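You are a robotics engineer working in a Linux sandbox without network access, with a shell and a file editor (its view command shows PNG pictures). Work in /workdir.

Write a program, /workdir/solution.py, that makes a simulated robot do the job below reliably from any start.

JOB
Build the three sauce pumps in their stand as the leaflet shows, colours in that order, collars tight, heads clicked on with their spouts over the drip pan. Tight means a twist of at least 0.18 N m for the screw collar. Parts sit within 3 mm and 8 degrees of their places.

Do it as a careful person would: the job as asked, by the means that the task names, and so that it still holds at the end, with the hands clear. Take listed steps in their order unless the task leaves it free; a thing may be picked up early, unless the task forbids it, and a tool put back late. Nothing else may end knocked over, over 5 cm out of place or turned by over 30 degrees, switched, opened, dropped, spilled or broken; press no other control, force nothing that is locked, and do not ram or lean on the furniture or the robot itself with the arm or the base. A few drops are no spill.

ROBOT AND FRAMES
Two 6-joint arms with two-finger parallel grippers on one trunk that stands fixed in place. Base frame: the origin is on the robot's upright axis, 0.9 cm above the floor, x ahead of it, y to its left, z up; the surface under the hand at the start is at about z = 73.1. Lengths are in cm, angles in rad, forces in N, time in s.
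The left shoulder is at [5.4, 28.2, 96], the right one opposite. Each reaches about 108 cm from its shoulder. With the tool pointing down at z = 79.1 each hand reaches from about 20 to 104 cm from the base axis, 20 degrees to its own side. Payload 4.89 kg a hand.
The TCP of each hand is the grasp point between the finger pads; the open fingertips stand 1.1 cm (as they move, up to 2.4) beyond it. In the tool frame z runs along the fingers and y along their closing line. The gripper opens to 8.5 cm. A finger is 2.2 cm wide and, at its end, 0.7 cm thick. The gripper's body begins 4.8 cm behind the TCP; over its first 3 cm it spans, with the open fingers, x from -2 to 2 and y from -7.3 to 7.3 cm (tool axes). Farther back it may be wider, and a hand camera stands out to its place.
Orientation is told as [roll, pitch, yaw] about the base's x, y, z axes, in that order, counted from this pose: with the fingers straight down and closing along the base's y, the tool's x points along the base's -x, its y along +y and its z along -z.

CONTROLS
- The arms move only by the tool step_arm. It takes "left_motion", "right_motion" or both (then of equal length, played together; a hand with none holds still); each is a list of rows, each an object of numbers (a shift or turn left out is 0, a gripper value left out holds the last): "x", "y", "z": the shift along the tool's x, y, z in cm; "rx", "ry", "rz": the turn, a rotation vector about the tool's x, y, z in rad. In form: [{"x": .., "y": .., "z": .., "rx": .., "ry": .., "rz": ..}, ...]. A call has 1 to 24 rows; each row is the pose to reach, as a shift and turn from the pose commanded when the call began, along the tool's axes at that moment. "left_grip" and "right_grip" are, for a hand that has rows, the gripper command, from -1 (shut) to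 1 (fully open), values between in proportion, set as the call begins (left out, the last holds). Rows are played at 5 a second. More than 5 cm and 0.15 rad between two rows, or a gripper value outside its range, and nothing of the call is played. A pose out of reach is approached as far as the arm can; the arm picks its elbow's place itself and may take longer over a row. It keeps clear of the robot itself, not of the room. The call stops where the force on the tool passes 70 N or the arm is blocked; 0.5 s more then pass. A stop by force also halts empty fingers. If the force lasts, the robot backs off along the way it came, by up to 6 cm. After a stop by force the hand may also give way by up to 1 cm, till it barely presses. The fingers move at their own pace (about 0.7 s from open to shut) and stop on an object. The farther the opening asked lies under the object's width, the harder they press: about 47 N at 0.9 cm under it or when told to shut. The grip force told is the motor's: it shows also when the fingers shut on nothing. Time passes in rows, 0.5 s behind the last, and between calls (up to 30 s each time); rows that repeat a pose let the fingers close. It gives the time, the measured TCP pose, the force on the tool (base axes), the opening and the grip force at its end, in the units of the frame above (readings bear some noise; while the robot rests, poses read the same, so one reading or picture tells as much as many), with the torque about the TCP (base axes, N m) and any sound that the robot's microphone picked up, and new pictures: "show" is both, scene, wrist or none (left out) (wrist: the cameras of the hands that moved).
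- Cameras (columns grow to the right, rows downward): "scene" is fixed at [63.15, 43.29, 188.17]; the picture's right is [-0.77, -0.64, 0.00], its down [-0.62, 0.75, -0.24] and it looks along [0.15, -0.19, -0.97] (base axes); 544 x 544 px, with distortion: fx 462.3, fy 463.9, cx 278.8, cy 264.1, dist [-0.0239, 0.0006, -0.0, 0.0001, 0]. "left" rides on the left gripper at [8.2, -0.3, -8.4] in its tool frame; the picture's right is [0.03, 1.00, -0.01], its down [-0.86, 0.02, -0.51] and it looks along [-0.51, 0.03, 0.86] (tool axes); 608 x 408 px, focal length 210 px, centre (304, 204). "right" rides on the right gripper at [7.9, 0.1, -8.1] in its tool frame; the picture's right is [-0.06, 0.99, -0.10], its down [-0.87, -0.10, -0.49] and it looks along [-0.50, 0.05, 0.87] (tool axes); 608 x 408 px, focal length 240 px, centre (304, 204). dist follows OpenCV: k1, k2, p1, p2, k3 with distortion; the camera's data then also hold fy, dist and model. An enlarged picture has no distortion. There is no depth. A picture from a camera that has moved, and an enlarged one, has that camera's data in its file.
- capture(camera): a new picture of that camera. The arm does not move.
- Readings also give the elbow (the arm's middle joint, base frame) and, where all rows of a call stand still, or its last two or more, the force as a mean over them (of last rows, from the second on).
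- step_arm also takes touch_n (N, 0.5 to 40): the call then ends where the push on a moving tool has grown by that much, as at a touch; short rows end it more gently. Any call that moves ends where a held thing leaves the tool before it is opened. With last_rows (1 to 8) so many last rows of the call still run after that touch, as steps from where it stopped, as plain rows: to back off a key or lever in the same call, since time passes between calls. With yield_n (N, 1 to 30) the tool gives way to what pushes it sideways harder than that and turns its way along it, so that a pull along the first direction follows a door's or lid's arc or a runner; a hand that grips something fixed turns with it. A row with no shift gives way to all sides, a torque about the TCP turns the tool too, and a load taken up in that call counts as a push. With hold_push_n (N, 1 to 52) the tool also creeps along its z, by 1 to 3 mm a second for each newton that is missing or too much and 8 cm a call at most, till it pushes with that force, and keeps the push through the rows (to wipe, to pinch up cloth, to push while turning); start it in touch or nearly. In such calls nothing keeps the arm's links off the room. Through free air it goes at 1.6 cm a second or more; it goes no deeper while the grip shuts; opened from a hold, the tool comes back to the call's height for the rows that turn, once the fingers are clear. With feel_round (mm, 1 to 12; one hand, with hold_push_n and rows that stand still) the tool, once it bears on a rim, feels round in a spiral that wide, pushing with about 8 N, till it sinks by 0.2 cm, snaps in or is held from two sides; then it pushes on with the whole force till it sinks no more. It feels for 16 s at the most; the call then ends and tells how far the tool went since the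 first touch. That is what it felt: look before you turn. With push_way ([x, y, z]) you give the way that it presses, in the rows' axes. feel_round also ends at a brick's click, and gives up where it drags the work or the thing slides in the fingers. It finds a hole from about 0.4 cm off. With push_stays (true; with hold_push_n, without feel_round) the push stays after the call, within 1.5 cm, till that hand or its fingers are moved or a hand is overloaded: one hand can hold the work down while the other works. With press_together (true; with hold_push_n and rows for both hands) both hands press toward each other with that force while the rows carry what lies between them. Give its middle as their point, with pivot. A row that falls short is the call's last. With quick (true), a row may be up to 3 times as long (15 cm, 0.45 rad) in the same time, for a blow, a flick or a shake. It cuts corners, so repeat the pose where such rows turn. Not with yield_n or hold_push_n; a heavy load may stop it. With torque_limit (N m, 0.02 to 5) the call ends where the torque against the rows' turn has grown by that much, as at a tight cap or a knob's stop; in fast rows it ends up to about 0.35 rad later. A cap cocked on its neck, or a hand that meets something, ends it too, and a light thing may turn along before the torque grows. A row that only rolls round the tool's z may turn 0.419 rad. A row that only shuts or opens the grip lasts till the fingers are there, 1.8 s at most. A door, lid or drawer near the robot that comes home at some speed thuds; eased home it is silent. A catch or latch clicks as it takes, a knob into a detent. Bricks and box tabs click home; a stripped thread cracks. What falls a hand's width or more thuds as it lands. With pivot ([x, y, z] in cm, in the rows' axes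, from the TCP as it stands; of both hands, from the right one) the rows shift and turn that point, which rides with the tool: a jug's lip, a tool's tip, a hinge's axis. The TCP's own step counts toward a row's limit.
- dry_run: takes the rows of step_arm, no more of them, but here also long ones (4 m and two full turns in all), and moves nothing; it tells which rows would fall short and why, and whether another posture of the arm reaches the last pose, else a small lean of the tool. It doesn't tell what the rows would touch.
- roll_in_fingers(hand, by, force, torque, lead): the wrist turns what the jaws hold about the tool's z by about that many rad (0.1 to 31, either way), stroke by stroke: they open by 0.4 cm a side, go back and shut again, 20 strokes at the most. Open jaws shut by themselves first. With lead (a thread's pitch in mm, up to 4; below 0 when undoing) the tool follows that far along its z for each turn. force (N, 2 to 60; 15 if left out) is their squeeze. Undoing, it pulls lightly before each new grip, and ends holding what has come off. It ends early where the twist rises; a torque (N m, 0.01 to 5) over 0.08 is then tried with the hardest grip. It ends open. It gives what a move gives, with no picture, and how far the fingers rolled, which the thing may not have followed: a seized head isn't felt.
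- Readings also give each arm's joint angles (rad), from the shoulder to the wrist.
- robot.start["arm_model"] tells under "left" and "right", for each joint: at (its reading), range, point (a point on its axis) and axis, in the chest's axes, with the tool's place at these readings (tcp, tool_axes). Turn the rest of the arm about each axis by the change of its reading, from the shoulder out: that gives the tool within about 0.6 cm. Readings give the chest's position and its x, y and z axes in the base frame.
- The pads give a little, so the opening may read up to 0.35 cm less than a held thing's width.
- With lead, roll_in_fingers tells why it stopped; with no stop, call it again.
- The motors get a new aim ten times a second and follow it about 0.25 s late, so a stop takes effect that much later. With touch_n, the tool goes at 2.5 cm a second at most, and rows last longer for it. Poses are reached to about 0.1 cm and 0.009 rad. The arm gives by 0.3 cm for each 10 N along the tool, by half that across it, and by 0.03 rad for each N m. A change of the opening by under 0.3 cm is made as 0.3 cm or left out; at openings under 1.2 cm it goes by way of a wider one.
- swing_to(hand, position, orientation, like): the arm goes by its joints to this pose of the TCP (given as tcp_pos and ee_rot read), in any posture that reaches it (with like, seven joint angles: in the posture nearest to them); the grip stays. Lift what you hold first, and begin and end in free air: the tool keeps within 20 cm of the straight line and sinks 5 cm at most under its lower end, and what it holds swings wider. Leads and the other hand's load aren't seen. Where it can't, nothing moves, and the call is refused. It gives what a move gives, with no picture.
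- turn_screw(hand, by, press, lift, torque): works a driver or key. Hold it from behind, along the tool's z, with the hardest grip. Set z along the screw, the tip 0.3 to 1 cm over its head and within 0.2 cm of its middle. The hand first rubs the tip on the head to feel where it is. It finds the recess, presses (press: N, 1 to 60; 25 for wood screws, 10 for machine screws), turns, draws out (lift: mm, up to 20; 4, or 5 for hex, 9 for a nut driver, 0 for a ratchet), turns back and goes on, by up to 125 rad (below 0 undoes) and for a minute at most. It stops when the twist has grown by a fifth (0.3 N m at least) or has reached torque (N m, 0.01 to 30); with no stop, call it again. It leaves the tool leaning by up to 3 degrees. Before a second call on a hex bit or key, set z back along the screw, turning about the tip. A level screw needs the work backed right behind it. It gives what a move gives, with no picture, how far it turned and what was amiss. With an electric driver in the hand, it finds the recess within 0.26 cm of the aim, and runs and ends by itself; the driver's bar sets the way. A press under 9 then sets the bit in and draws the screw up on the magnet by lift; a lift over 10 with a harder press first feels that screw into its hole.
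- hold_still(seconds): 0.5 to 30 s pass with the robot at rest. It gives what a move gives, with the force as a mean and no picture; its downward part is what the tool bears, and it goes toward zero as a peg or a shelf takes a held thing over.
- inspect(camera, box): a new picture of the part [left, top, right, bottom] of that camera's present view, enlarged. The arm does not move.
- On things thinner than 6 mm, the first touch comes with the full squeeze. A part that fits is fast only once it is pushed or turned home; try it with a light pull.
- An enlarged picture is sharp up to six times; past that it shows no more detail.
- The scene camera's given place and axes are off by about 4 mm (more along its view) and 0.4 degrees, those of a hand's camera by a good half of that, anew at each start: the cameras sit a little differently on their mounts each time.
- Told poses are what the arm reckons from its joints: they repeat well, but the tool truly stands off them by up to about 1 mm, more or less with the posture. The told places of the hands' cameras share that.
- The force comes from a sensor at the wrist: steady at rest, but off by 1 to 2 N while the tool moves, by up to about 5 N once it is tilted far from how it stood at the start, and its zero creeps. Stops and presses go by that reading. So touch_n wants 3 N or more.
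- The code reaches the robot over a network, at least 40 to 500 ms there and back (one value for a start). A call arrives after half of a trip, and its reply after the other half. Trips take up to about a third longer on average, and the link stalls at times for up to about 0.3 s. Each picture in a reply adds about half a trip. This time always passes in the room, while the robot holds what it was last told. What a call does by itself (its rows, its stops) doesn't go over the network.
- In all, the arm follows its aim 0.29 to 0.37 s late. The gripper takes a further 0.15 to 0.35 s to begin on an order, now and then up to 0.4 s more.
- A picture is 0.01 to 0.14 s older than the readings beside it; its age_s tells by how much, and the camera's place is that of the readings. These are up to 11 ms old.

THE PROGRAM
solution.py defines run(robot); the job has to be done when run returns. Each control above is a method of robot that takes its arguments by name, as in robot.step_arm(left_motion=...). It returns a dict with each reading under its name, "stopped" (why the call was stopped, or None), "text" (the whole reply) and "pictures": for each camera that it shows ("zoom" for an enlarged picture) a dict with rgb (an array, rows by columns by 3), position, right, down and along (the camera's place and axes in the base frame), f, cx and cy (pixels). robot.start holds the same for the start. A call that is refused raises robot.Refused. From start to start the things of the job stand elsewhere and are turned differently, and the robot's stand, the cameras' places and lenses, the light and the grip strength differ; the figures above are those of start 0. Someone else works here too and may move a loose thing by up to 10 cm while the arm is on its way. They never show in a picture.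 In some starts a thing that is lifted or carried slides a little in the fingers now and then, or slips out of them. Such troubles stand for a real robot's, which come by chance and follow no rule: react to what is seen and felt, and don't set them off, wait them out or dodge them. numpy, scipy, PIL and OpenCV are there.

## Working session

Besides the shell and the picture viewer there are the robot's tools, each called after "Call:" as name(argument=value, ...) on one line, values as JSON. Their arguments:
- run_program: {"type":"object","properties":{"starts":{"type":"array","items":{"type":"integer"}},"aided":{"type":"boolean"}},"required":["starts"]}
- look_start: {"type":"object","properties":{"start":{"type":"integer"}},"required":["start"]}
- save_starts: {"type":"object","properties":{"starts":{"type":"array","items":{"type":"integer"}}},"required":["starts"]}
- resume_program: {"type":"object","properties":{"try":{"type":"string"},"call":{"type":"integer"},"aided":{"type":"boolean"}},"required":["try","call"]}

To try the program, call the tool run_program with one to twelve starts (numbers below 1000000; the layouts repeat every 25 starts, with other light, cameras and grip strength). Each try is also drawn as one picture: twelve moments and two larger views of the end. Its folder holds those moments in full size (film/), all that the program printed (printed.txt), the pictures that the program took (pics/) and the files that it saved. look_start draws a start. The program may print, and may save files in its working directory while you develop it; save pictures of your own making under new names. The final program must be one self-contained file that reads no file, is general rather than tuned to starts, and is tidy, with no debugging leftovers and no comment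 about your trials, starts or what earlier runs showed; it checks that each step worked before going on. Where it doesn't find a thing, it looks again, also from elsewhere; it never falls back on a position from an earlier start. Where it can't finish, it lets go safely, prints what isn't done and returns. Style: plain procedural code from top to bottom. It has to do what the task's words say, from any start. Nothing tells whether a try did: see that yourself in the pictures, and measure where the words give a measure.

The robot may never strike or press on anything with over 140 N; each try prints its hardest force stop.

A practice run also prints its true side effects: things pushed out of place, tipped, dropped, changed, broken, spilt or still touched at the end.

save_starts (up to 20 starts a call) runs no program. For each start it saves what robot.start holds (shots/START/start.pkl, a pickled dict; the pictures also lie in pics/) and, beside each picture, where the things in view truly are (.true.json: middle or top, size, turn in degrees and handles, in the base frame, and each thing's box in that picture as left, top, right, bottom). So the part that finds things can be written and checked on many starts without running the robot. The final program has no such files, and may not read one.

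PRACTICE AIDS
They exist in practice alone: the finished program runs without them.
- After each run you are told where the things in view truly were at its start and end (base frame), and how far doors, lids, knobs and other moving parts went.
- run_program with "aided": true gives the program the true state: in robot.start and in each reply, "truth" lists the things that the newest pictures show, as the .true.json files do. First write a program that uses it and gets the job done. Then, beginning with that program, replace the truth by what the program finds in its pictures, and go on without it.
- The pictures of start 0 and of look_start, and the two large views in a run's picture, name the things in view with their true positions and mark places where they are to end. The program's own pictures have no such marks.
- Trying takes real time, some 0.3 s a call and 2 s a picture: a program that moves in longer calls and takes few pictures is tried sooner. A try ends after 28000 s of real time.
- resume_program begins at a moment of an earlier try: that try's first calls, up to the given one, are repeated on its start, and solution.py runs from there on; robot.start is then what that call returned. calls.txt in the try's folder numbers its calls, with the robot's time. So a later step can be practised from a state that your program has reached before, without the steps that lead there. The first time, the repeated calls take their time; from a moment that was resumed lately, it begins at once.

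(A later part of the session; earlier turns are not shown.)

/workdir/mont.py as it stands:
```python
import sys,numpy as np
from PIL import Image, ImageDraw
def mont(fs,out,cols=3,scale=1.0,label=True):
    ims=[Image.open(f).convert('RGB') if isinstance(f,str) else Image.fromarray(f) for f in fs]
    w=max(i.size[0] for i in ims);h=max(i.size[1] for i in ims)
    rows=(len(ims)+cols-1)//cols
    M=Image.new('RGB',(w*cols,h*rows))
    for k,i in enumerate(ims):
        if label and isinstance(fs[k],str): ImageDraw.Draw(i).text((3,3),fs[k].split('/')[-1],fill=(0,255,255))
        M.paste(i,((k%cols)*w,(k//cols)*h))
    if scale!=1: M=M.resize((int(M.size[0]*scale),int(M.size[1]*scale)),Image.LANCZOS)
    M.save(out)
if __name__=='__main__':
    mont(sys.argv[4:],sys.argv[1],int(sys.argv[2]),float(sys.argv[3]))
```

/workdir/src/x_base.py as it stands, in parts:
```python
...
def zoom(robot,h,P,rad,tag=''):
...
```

```bash
cd /workdir; grep -E "^move|mean" runs/005_start4/printed.txt | head -14 | cut -c1-220; P=runs/005_start4/pics; F=($P/*zoom.png); python3 mont.py tmp/a.png 3 1 ${F[@]:0:12};  python3 mont.py tmp/b.png 3 1 ${F[@]:12:12}; python3 mont.py tmp/c.png 3 1 $P/00[2-9]_left.png $P/00[2-9]_scene.png
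```

```text
move left t 3.9 pos [79.95, 27.45, 86.37] err [0.04 0.   0.07] [-0.003  0.    -0.001] F [-0.4, 0.0, -0.3] M [0.0, -0.07, 0.0] w 8.52 0.0 stopped None
move left t 8.2 pos [79.91, 27.47, 77.43] err [-0.    0.02 -0.07] [-0.003  0.    -0.   ] F [0.5, -0.2, 0.1] M [0.03, 0.07, 0.01] w 8.52 0.1 stopped None
move left t 10.2 pos [79.78, 27.42, 77.77] err [-0.13 -0.03  0.27] [ 0.009 -0.    -0.007] F [-8.9, -0.3, 5.4] M [0.03, -1.5, 0.24] w 6.43 40.0 stopped None
move left t 11.6 pos [79.98, 27.46, 78.08] err [ 0.07  0.01 -1.22] [-0.021 -0.002  0.013] F [0.4, -0.3, -24.0] M [-0.04, 0.44, -0.01] w 6.43 39.1 stopped None
left_mean force: [0.11, -0.24, -23.52]
right_mean force: [0.57, 0.05, -0.12]
move left t 17.0 pos [79.77, 27.38, 93.11] err [-0.14 -0.07  0.81] [ 0.009  0.002 -0.005] F [0.3, 0.0, -23.3] M [-0.1, 0.44, 0.0] w 6.43 39.6 stopped None
left_mean force: [0.15, 0.23, -23.44]
right_mean force: [0.67, 0.0, -0.11]
move left t 24.2 pos [83.9, 25.43, 92.33] err [-0.01 -0.02  0.03] [-0.    -0.007 -0.002] F [-0.3, 0.2, -23.3] M [0.4, -0.08, -0.02] w 6.43 39.5 stopped None
move left t 29.0 pos [88.05, 21.93, 92.22] err [ 0.05 -0.07 -0.08] [ 0.002 -0.    -0.004] F [0.1, 0.1, -23.4] M [-0.02, -0.38, 0.01] w 6.43 39.3 stopped None
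move left t 35.8 pos [87.95, 22.05, 77.81] err [-0.05  0.05  0.71] [0.007 0.    0.003] F [-7.2, -0.6, -9.7] M [-0.03, -0.32, -0.01] w 6.43 39.1 stopped None
move left t 38.9 pos [87.94, 22.04, 77.79] err [-0.01 -0.01 -0.02] [-0.012  0.002  0.007] F [0.0, 0.3, 0.4] M [-0.03, 0.0, 0.01] w 8.52 0.1 stopped None
move left t 40.4 pos [87.98, 21.99, 91.57] err [-0.02 -0.01 -0.73] [ 0.005 -0.002  0.   ] F [0.1, -0.1, -0.8] M [0.03, 0.02, 0.0] w 8.52 0.1 stopped None
```

View /workdir/tmp/a.png

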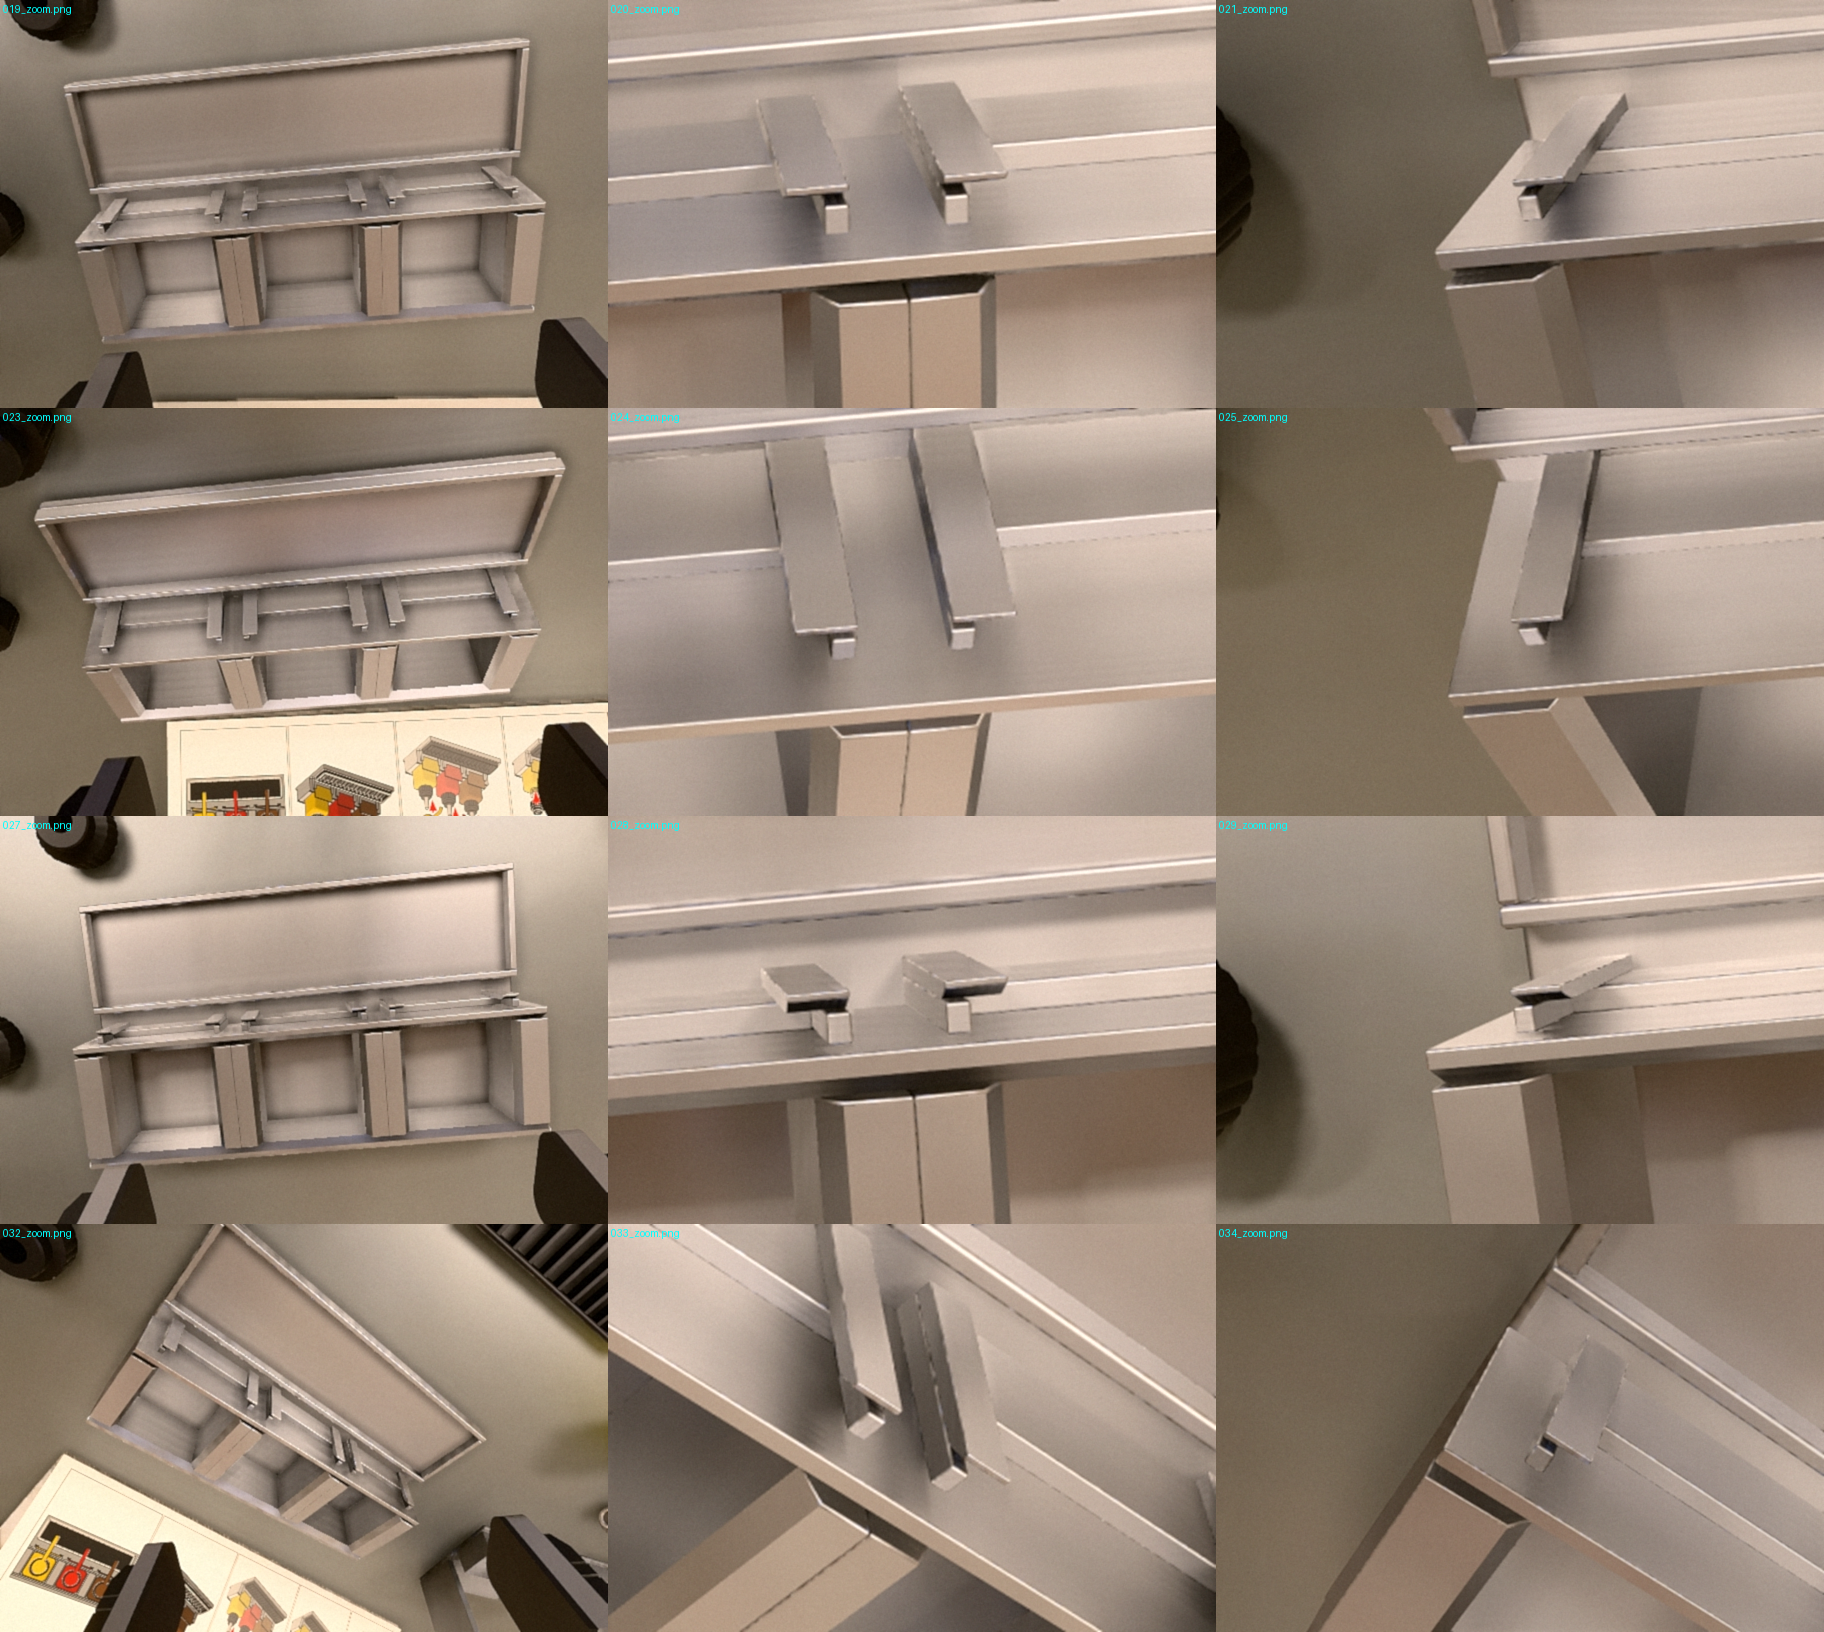

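View /workdir/tmp/b.png

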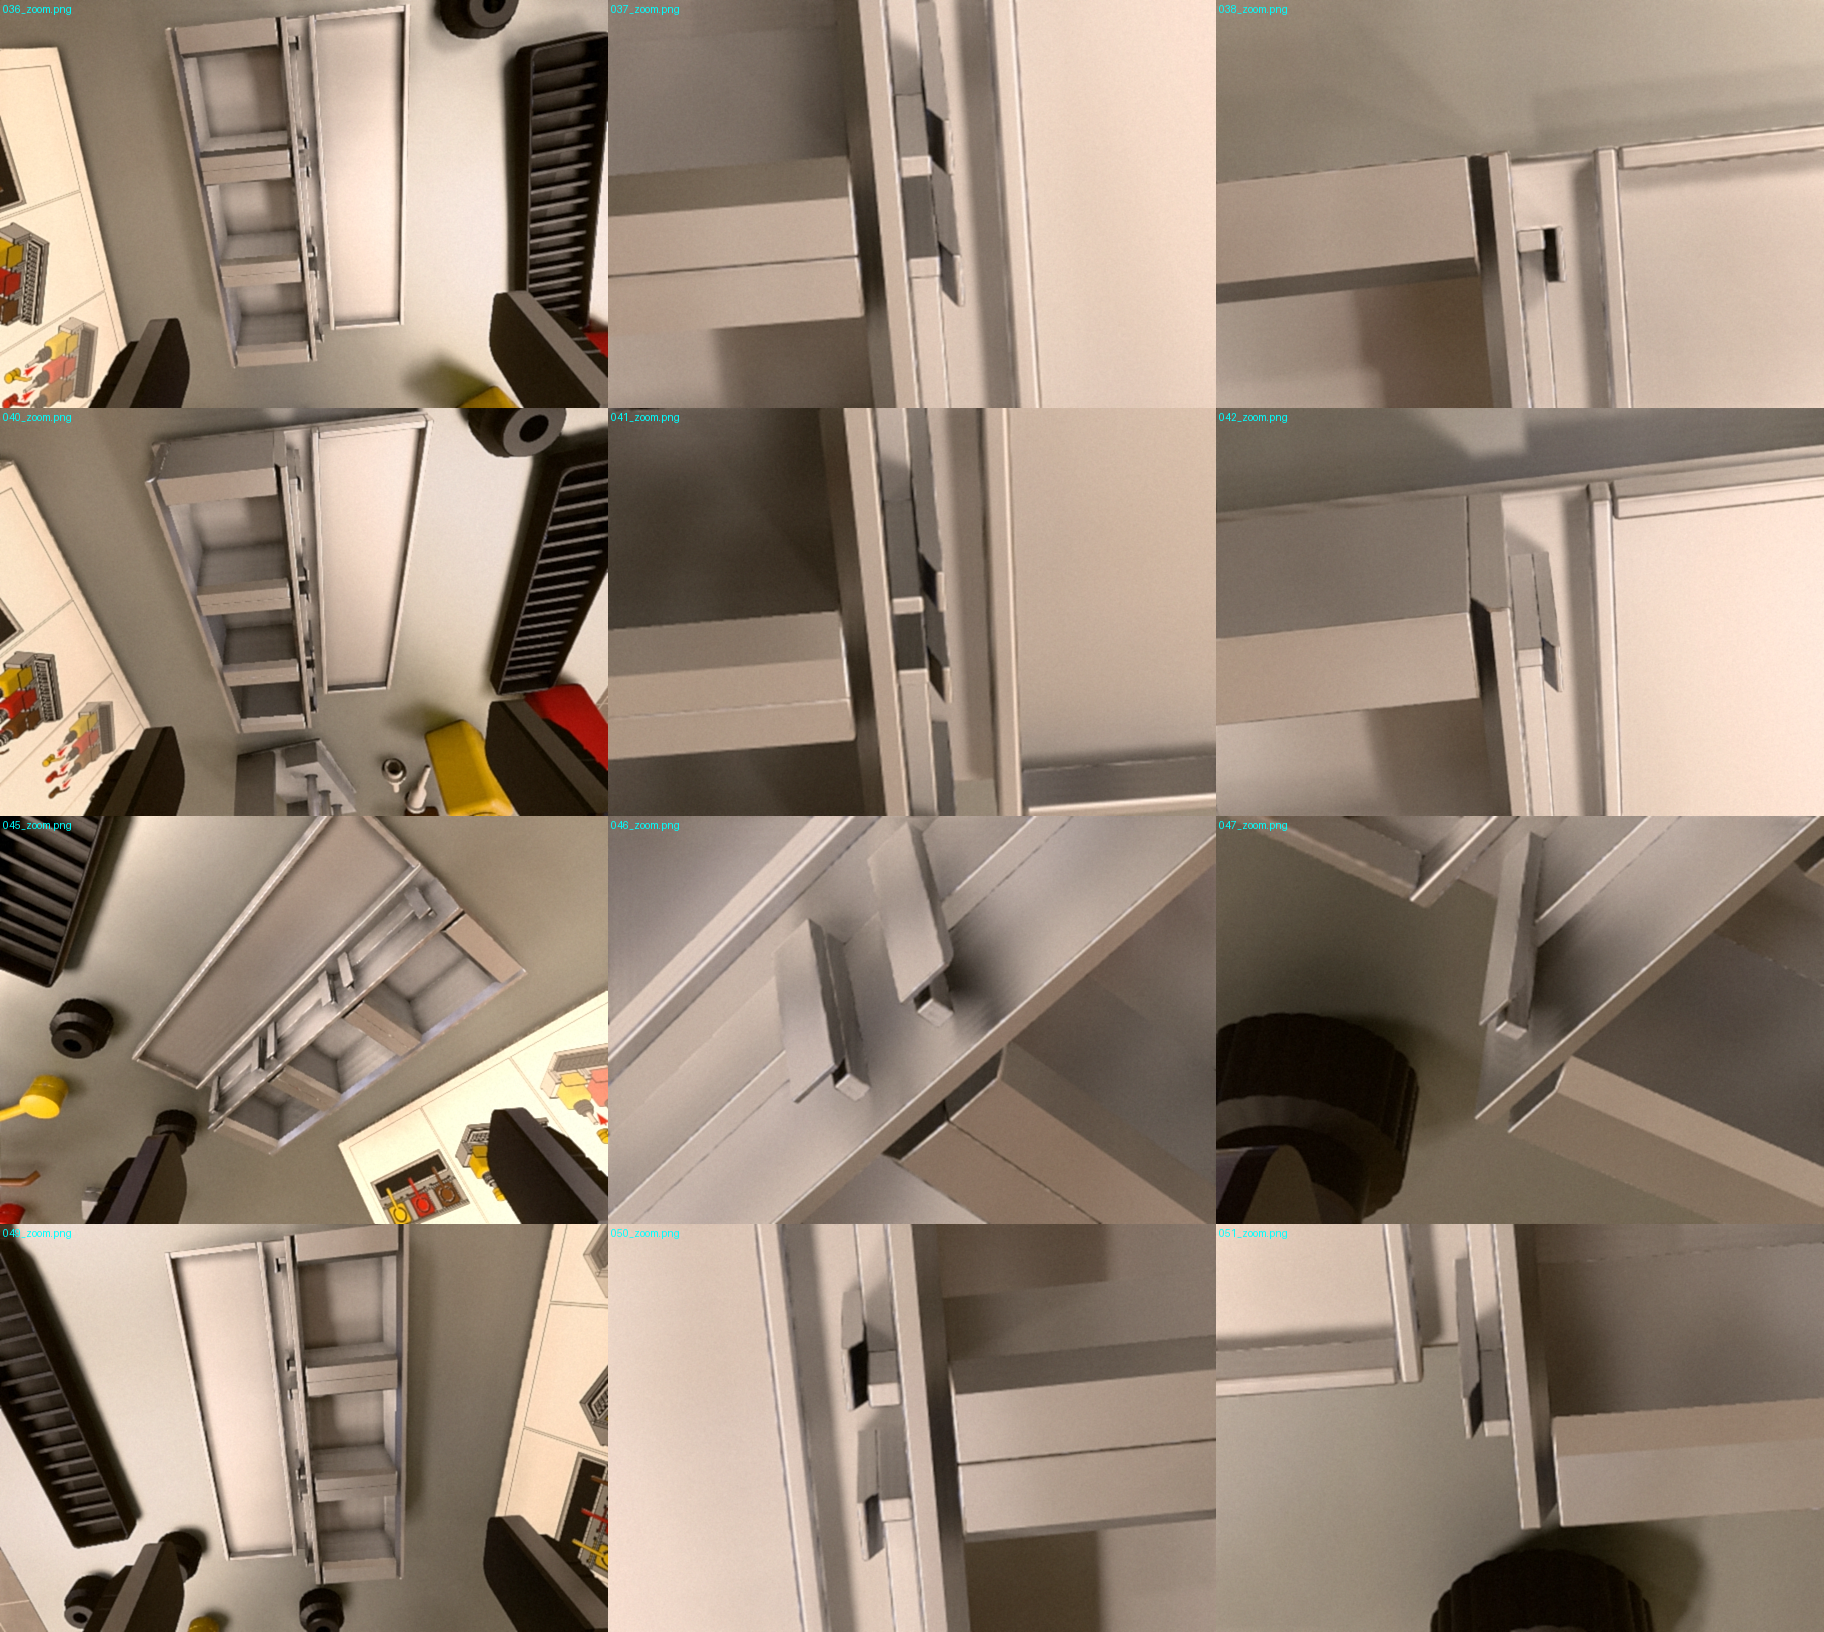

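View /workdir/tmp/c.png

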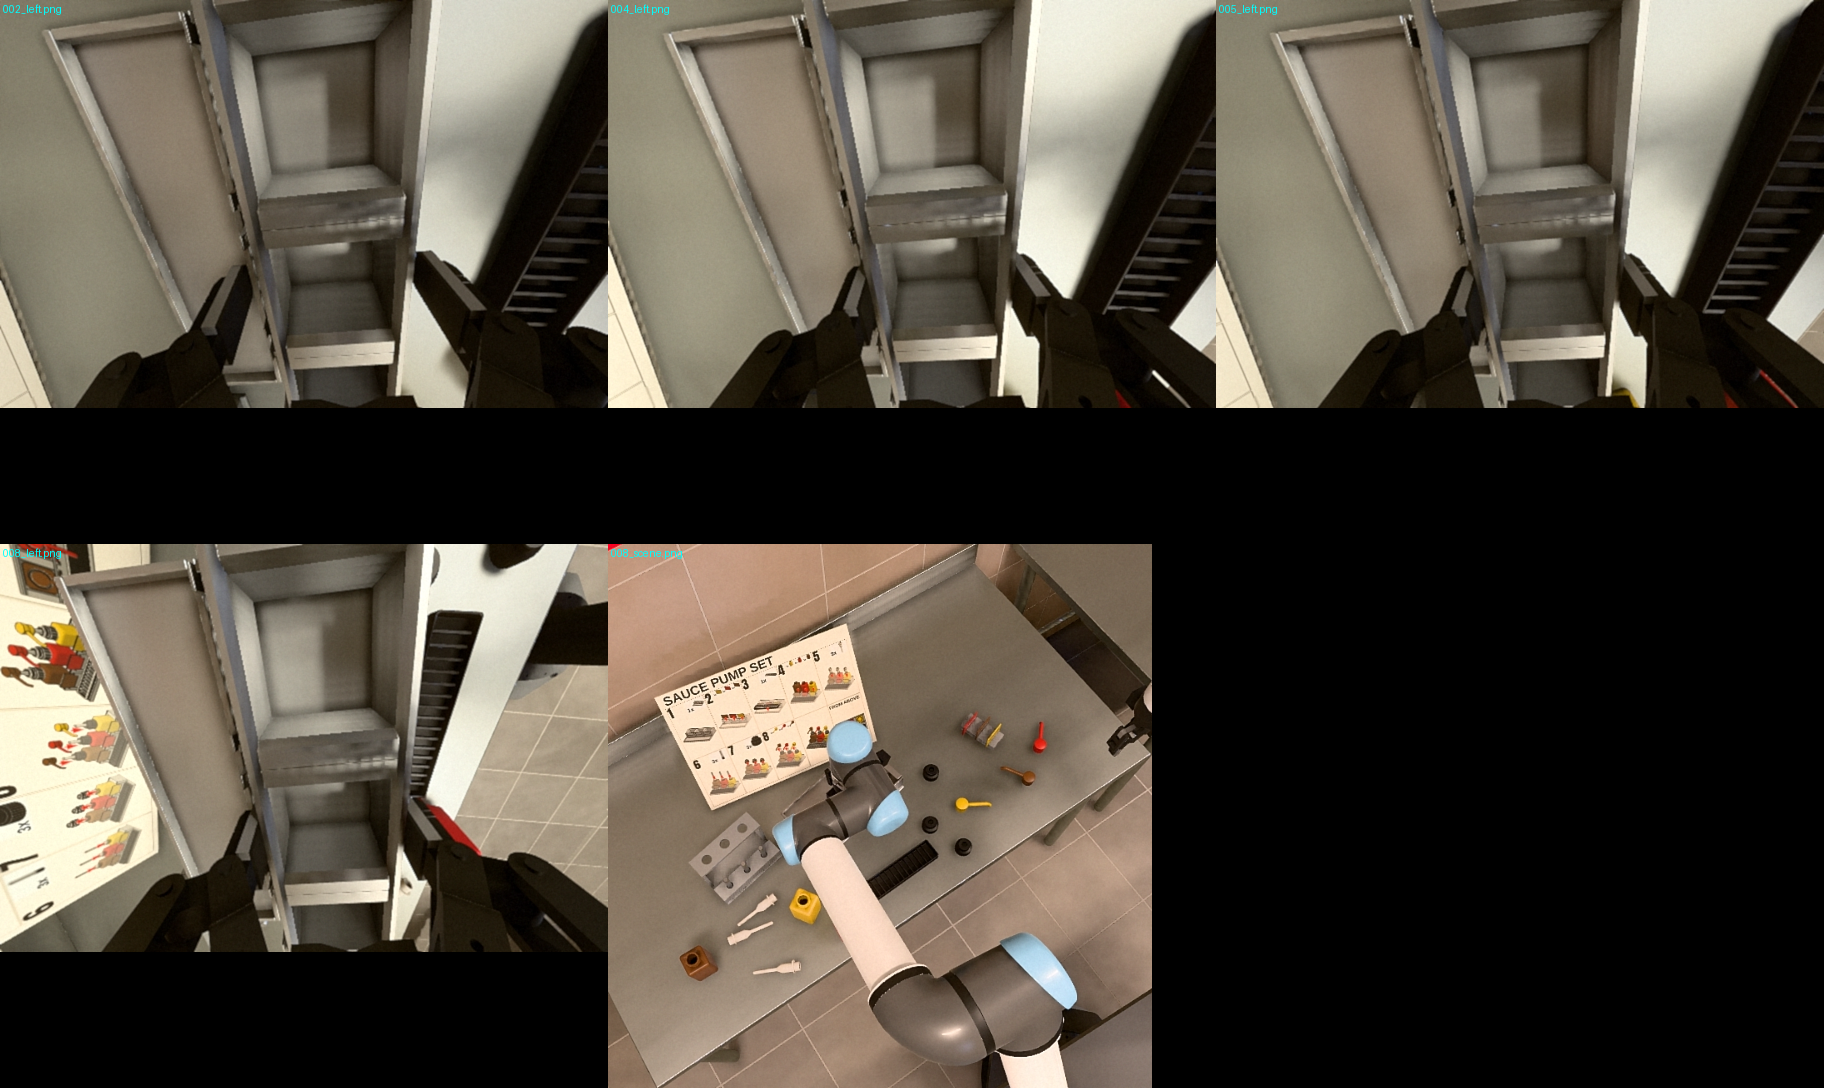

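```bash
cd /workdir
cat > tri.py <<'EOF'
import pickle,numpy as np,glob,os
def load(run):
    pics=pickle.load(open(f'runs/{run}/pics.pkl','rb'))
    fs=sorted(glob.glob(f'runs/{run}/pics/*zoom.png'))
    return {int(os.path.basename(f)[:3]):p for f,p in zip(fs,pics)}
def ray(p,u,v):
    u%=608;v%=408
    d=p['along']+p['right']*(u+.5-p['cx'])/p['f']+p['down']*(v+.5-p['cy'])/p['f']
    return p['position'],d/np.linalg.norm(d)
def tri(P,obs):
    A=np.zeros((3,3));b=np.zeros(3)
    for k,u,v in obs:
        o,d=ray(P[k],u,v);M=np.eye(3)-np.outer(d,d);A+=M;b+=M@o
    return np.linalg.solve(A,b)
if __name__=='__main__':
    P=load('005_start4')
    def loc(X): d=(X-[84.6,22.1,73.6])/0.984; return np.round([-d[1],d[0],d[2]],2)
    for n,obs in dict(
     post_a=[(20,825,209),(28,828,1015),(24,833,639)],post_c=[(20,847,232),(28,851,1042),(24,854,657)],
     post2_a=[(20,946,196),(28,948,1002),(24,952,629)],post2_c=[(20,967,221),(28,970,1030),(24,973,647)],
     lip_a=[(20,783,190),(28,786,999),(24,795,630)],lip_b=[(20,847,185),(28,849,992),(24,857,626)],lip2=[(20,1006,174),(28,1006,978),(24,1015,612)],
     lip_foot=[(20,758,99),(28,762,968)],
     div_a=[(20,839,304),(24,838,735),(28,830,1103)],div_b=[(20,981,293),(24,977,726),(28,986,1090)],div_c=[(20,995,277),(24,990,714),(28,1001,1083)],
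     wall_a=[(21,1437,253),(25,1450,694),(29,1427,1052)],wall_b=[(21,1441,269),(25,1455,706),(29,1431,1069)],
     wall_foot=[(21,1527,142),(25,1498,482),(29,1500,1012)],
     rim_a=[(21,1489,60),(25,1450,448),(29,1501,908)],rim_b=[(21,1494,77),(25,1457,461),(29,1505,926)],
     tray_fl=[(19,66,87),(23,35,518),(27,80,908)],tray_fr=[(19,528,42),(23,565,464),(27,513,864)],
     base_fl=[(19,70,83),(23,40,502)],
     back_l=[(19,103,342),(23,122,721),(27,90,1168)],back_r=[(19,533,310),(23,510,692),(27,549,1131)],
     ledge=[(20,990,143),(24,997,528),(28,1000,983)],ledge_b=[(20,1000,163),(24,1001,546),(28,990,1008)]).items():
        print(n,loc(tri(P,obs)))
EOF
python3 tri.py; python3 -c "
import json,glob
for i in range(13):
    th={t['name']:t['size'] for f in glob.glob(f'shots/{i}/pics/*.true.json') for t in json.load(open(f))['things']}
    s=th['pump stand'][0]/24
    print(i,round(s,3),[(k[-6:],[round(x/s,2) for x in v]) for k,v in sorted(th.items())])
" | cut -c1-260
```

```text
post_a [-2.83 -0.24  3.9 ]
post_c [-3.09  0.1   3.94]
post2_a [-4.3  -0.27  3.92]
post2_c [-4.55  0.08  3.96]
lip_a [-2.35 -0.51  3.9 ]
lip_b [-3.11 -0.52  3.93]
lip2 [-5.03 -0.5   3.92]
lip_foot [-2.37 -0.56  0.7 ]
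div_a [-2.79  0.71  4.67]
div_b [-4.54  0.71  4.71]
div_c [-4.74  0.63  4.58]
wall_a [12.16  0.11  4.68]
wall_b [12.14  0.35  4.72]
wall_foot [12.37  0.15  0.65]
rim_a [12.12 -1.63  1.43]
rim_b [12.11 -1.34  1.44]
tray_fl [12.07 -7.35  1.3 ]
tray_fr [-11.95  -7.22   1.13]
base_fl [12.21 -7.38  0.17]
back_l [12.22  6.58  4.6 ]
back_r [-11.79   6.55   4.72]
ledge [-5.17 -0.27  2.39]
ledge_b [-5.18  0.02  2.44]
0 1.008 [('ip pan', [22.91, 5.06, 1.88]), (' plate', [5.75, 0.3, 4.07]), ('barrel', [2.98, 2.98, 10.61]), ('bottle', [5.16, 5.16, 10.61]), ('p head', [3.07, 8.93, 2.58]), ('lunger', [1.39, 1.39, 7.14]), (' stand', [24.0, 14.58, 4.76]), ('collar', [4.07, 4.07, 
1 1.012 [('ip pan', [22.91, 5.04, 1.88]), (' plate', [5.73, 0.3, 4.05]), ('barrel', [3.06, 3.06, 10.67]), ('bottle', [5.14, 5.14, 10.67]), ('p head', [3.06, 8.99, 2.57]), ('lunger', [1.38, 1.38, 7.21]), (' stand', [24.0, 14.62, 4.84]), ('collar', [4.05, 4.05, 
2 0.983 [('ip pan', [22.98, 5.08, 1.93]), (' plate', [5.8, 0.31, 4.07]), ('barrel', [3.05, 3.05, 10.68]), ('bottle', [5.19, 5.19, 10.68]), ('p head', [3.05, 8.95, 2.64]), ('lunger', [1.42, 1.42, 7.22]), (' stand', [24.0, 14.64, 4.78]), ('collar', [4.07, 4.07, 
3 0.983 [('ip pan', [22.88, 5.08, 1.93]), (' plate', [5.8, 0.31, 4.07]), ('barrel', [3.05, 3.05, 10.68]), ('bottle', [5.19, 5.19, 10.68]), ('p head', [3.05, 8.95, 2.54]), ('lunger', [1.42, 1.42, 7.22]), (' stand', [24.0, 14.54, 4.78]), ('collar', [4.07, 4.07, 
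4 0.983 [('ip pan', [22.98, 5.08, 1.93]), (' plate', [5.8, 0.31, 4.07]), ('barrel', [3.05, 3.05, 10.68]), ('bottle', [5.19, 5.19, 10.68]), ('p head', [3.05, 8.95, 2.64]), ('lunger', [1.42, 1.42, 7.22]), (' stand', [24.0, 14.64, 4.78]), ('collar', [4.07, 4.07, 
5 1.017 [('ip pan', [22.92, 5.11, 1.97]), (' plate', [5.8, 0.3, 4.03]), ('barrel', [3.05, 3.05, 10.62]), ('bottle', [5.21, 5.21, 10.62]), ('p head', [3.05, 8.95, 2.56]), ('lunger', [1.38, 1.38, 7.18]), (' stand', [24.0, 14.56, 4.82]), ('collar', [4.03, 4.03, 2
6 0.987 [('ip pan', [22.89, 5.06, 1.92]), (' plate', [5.77, 0.3, 4.05]), ('barrel', [3.04, 3.04, 10.63]), ('bottle', [5.16, 5.16, 10.63]), ('p head', [3.04, 9.01, 2.63]), ('lunger', [1.42, 1.42, 7.19]), (' stand', [24.0, 14.58, 4.76]), ('collar', [4.05, 4.05, 
7 1.033 [('ip pan', [22.94, 5.13, 1.94]), (' plate', [5.71, 0.29, 4.06]), ('barrel', [3.0, 3.0, 10.65]), ('bottle', [5.23, 5.23, 10.65]), ('p head', [3.1, 9.0, 2.61]), ('lunger', [1.35, 1.35, 7.16]), (' stand', [24.0, 14.61, 4.84]), ('collar', [4.06, 4.06, 3.0
8 0.967 [('ip pan', [22.97, 5.07, 1.97]), (' plate', [5.79, 0.31, 4.03]), ('barrel', [3.0, 3.0, 10.66]), ('bottle', [5.17, 5.17, 10.66]), ('p head', [3.1, 9.0, 2.59]), ('lunger', [1.34, 1.34, 7.24]), (' stand', [24.0, 14.59, 4.76]), ('collar', [4.03, 4.03, 3.0
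9 0.979 [('ip pan', [22.98, 5.11, 1.94]), (' plate', [5.72, 0.31, 3.98]), ('barrel', [3.06, 3.06, 10.62]), ('bottle', [5.21, 5.21, 10.62]), ('p head', [3.06, 8.99, 2.55]), ('lunger', [1.43, 1.43, 7.25]), (' stand', [24.0, 14.6, 4.8]), ('collar', [3.98, 3.98, 2
10 1.0 [('ip pan', [22.9, 5.1, 1.9]), (' plate', [5.8, 0.3, 4.0]), ('barrel', [3.0, 3.0, 10.6]), ('bottle', [5.2, 5.2, 10.6]), ('p head', [3.1, 9.0, 2.6]), ('lunger', [1.4, 1.4, 7.2]), (' stand', [24.0, 14.6, 4.8]), ('collar', [4.0, 4.0, 3.0])]
11 1.0 [('ip pan', [23.0, 5.1, 1.9]), (' plate', [5.8, 0.3, 4.0]), ('barrel', [3.0, 3.0, 10.7]), ('bottle', [5.2, 5.2, 10.7]), ('p head', [3.1, 9.0, 2.6]), ('lunger', [1.4, 1.4, 7.2]), (' stand', [24.0, 14.6, 4.8]), ('collar', [4.0, 4.0, 3.0])]
12 1.025 [('ip pan', [22.93, 5.07, 1.95]), (' plate', [5.76, 0.29, 4.0]), ('barrel', [3.02, 3.02, 10.63]), ('bottle', [5.17, 5.17, 10.63]), ('p head', [3.02, 8.98, 2.63]), ('lunger', [1.37, 1.37, 7.22]), (' stand', [24.0, 14.54, 4.78]), ('collar', [4.0, 4.0, 2
```

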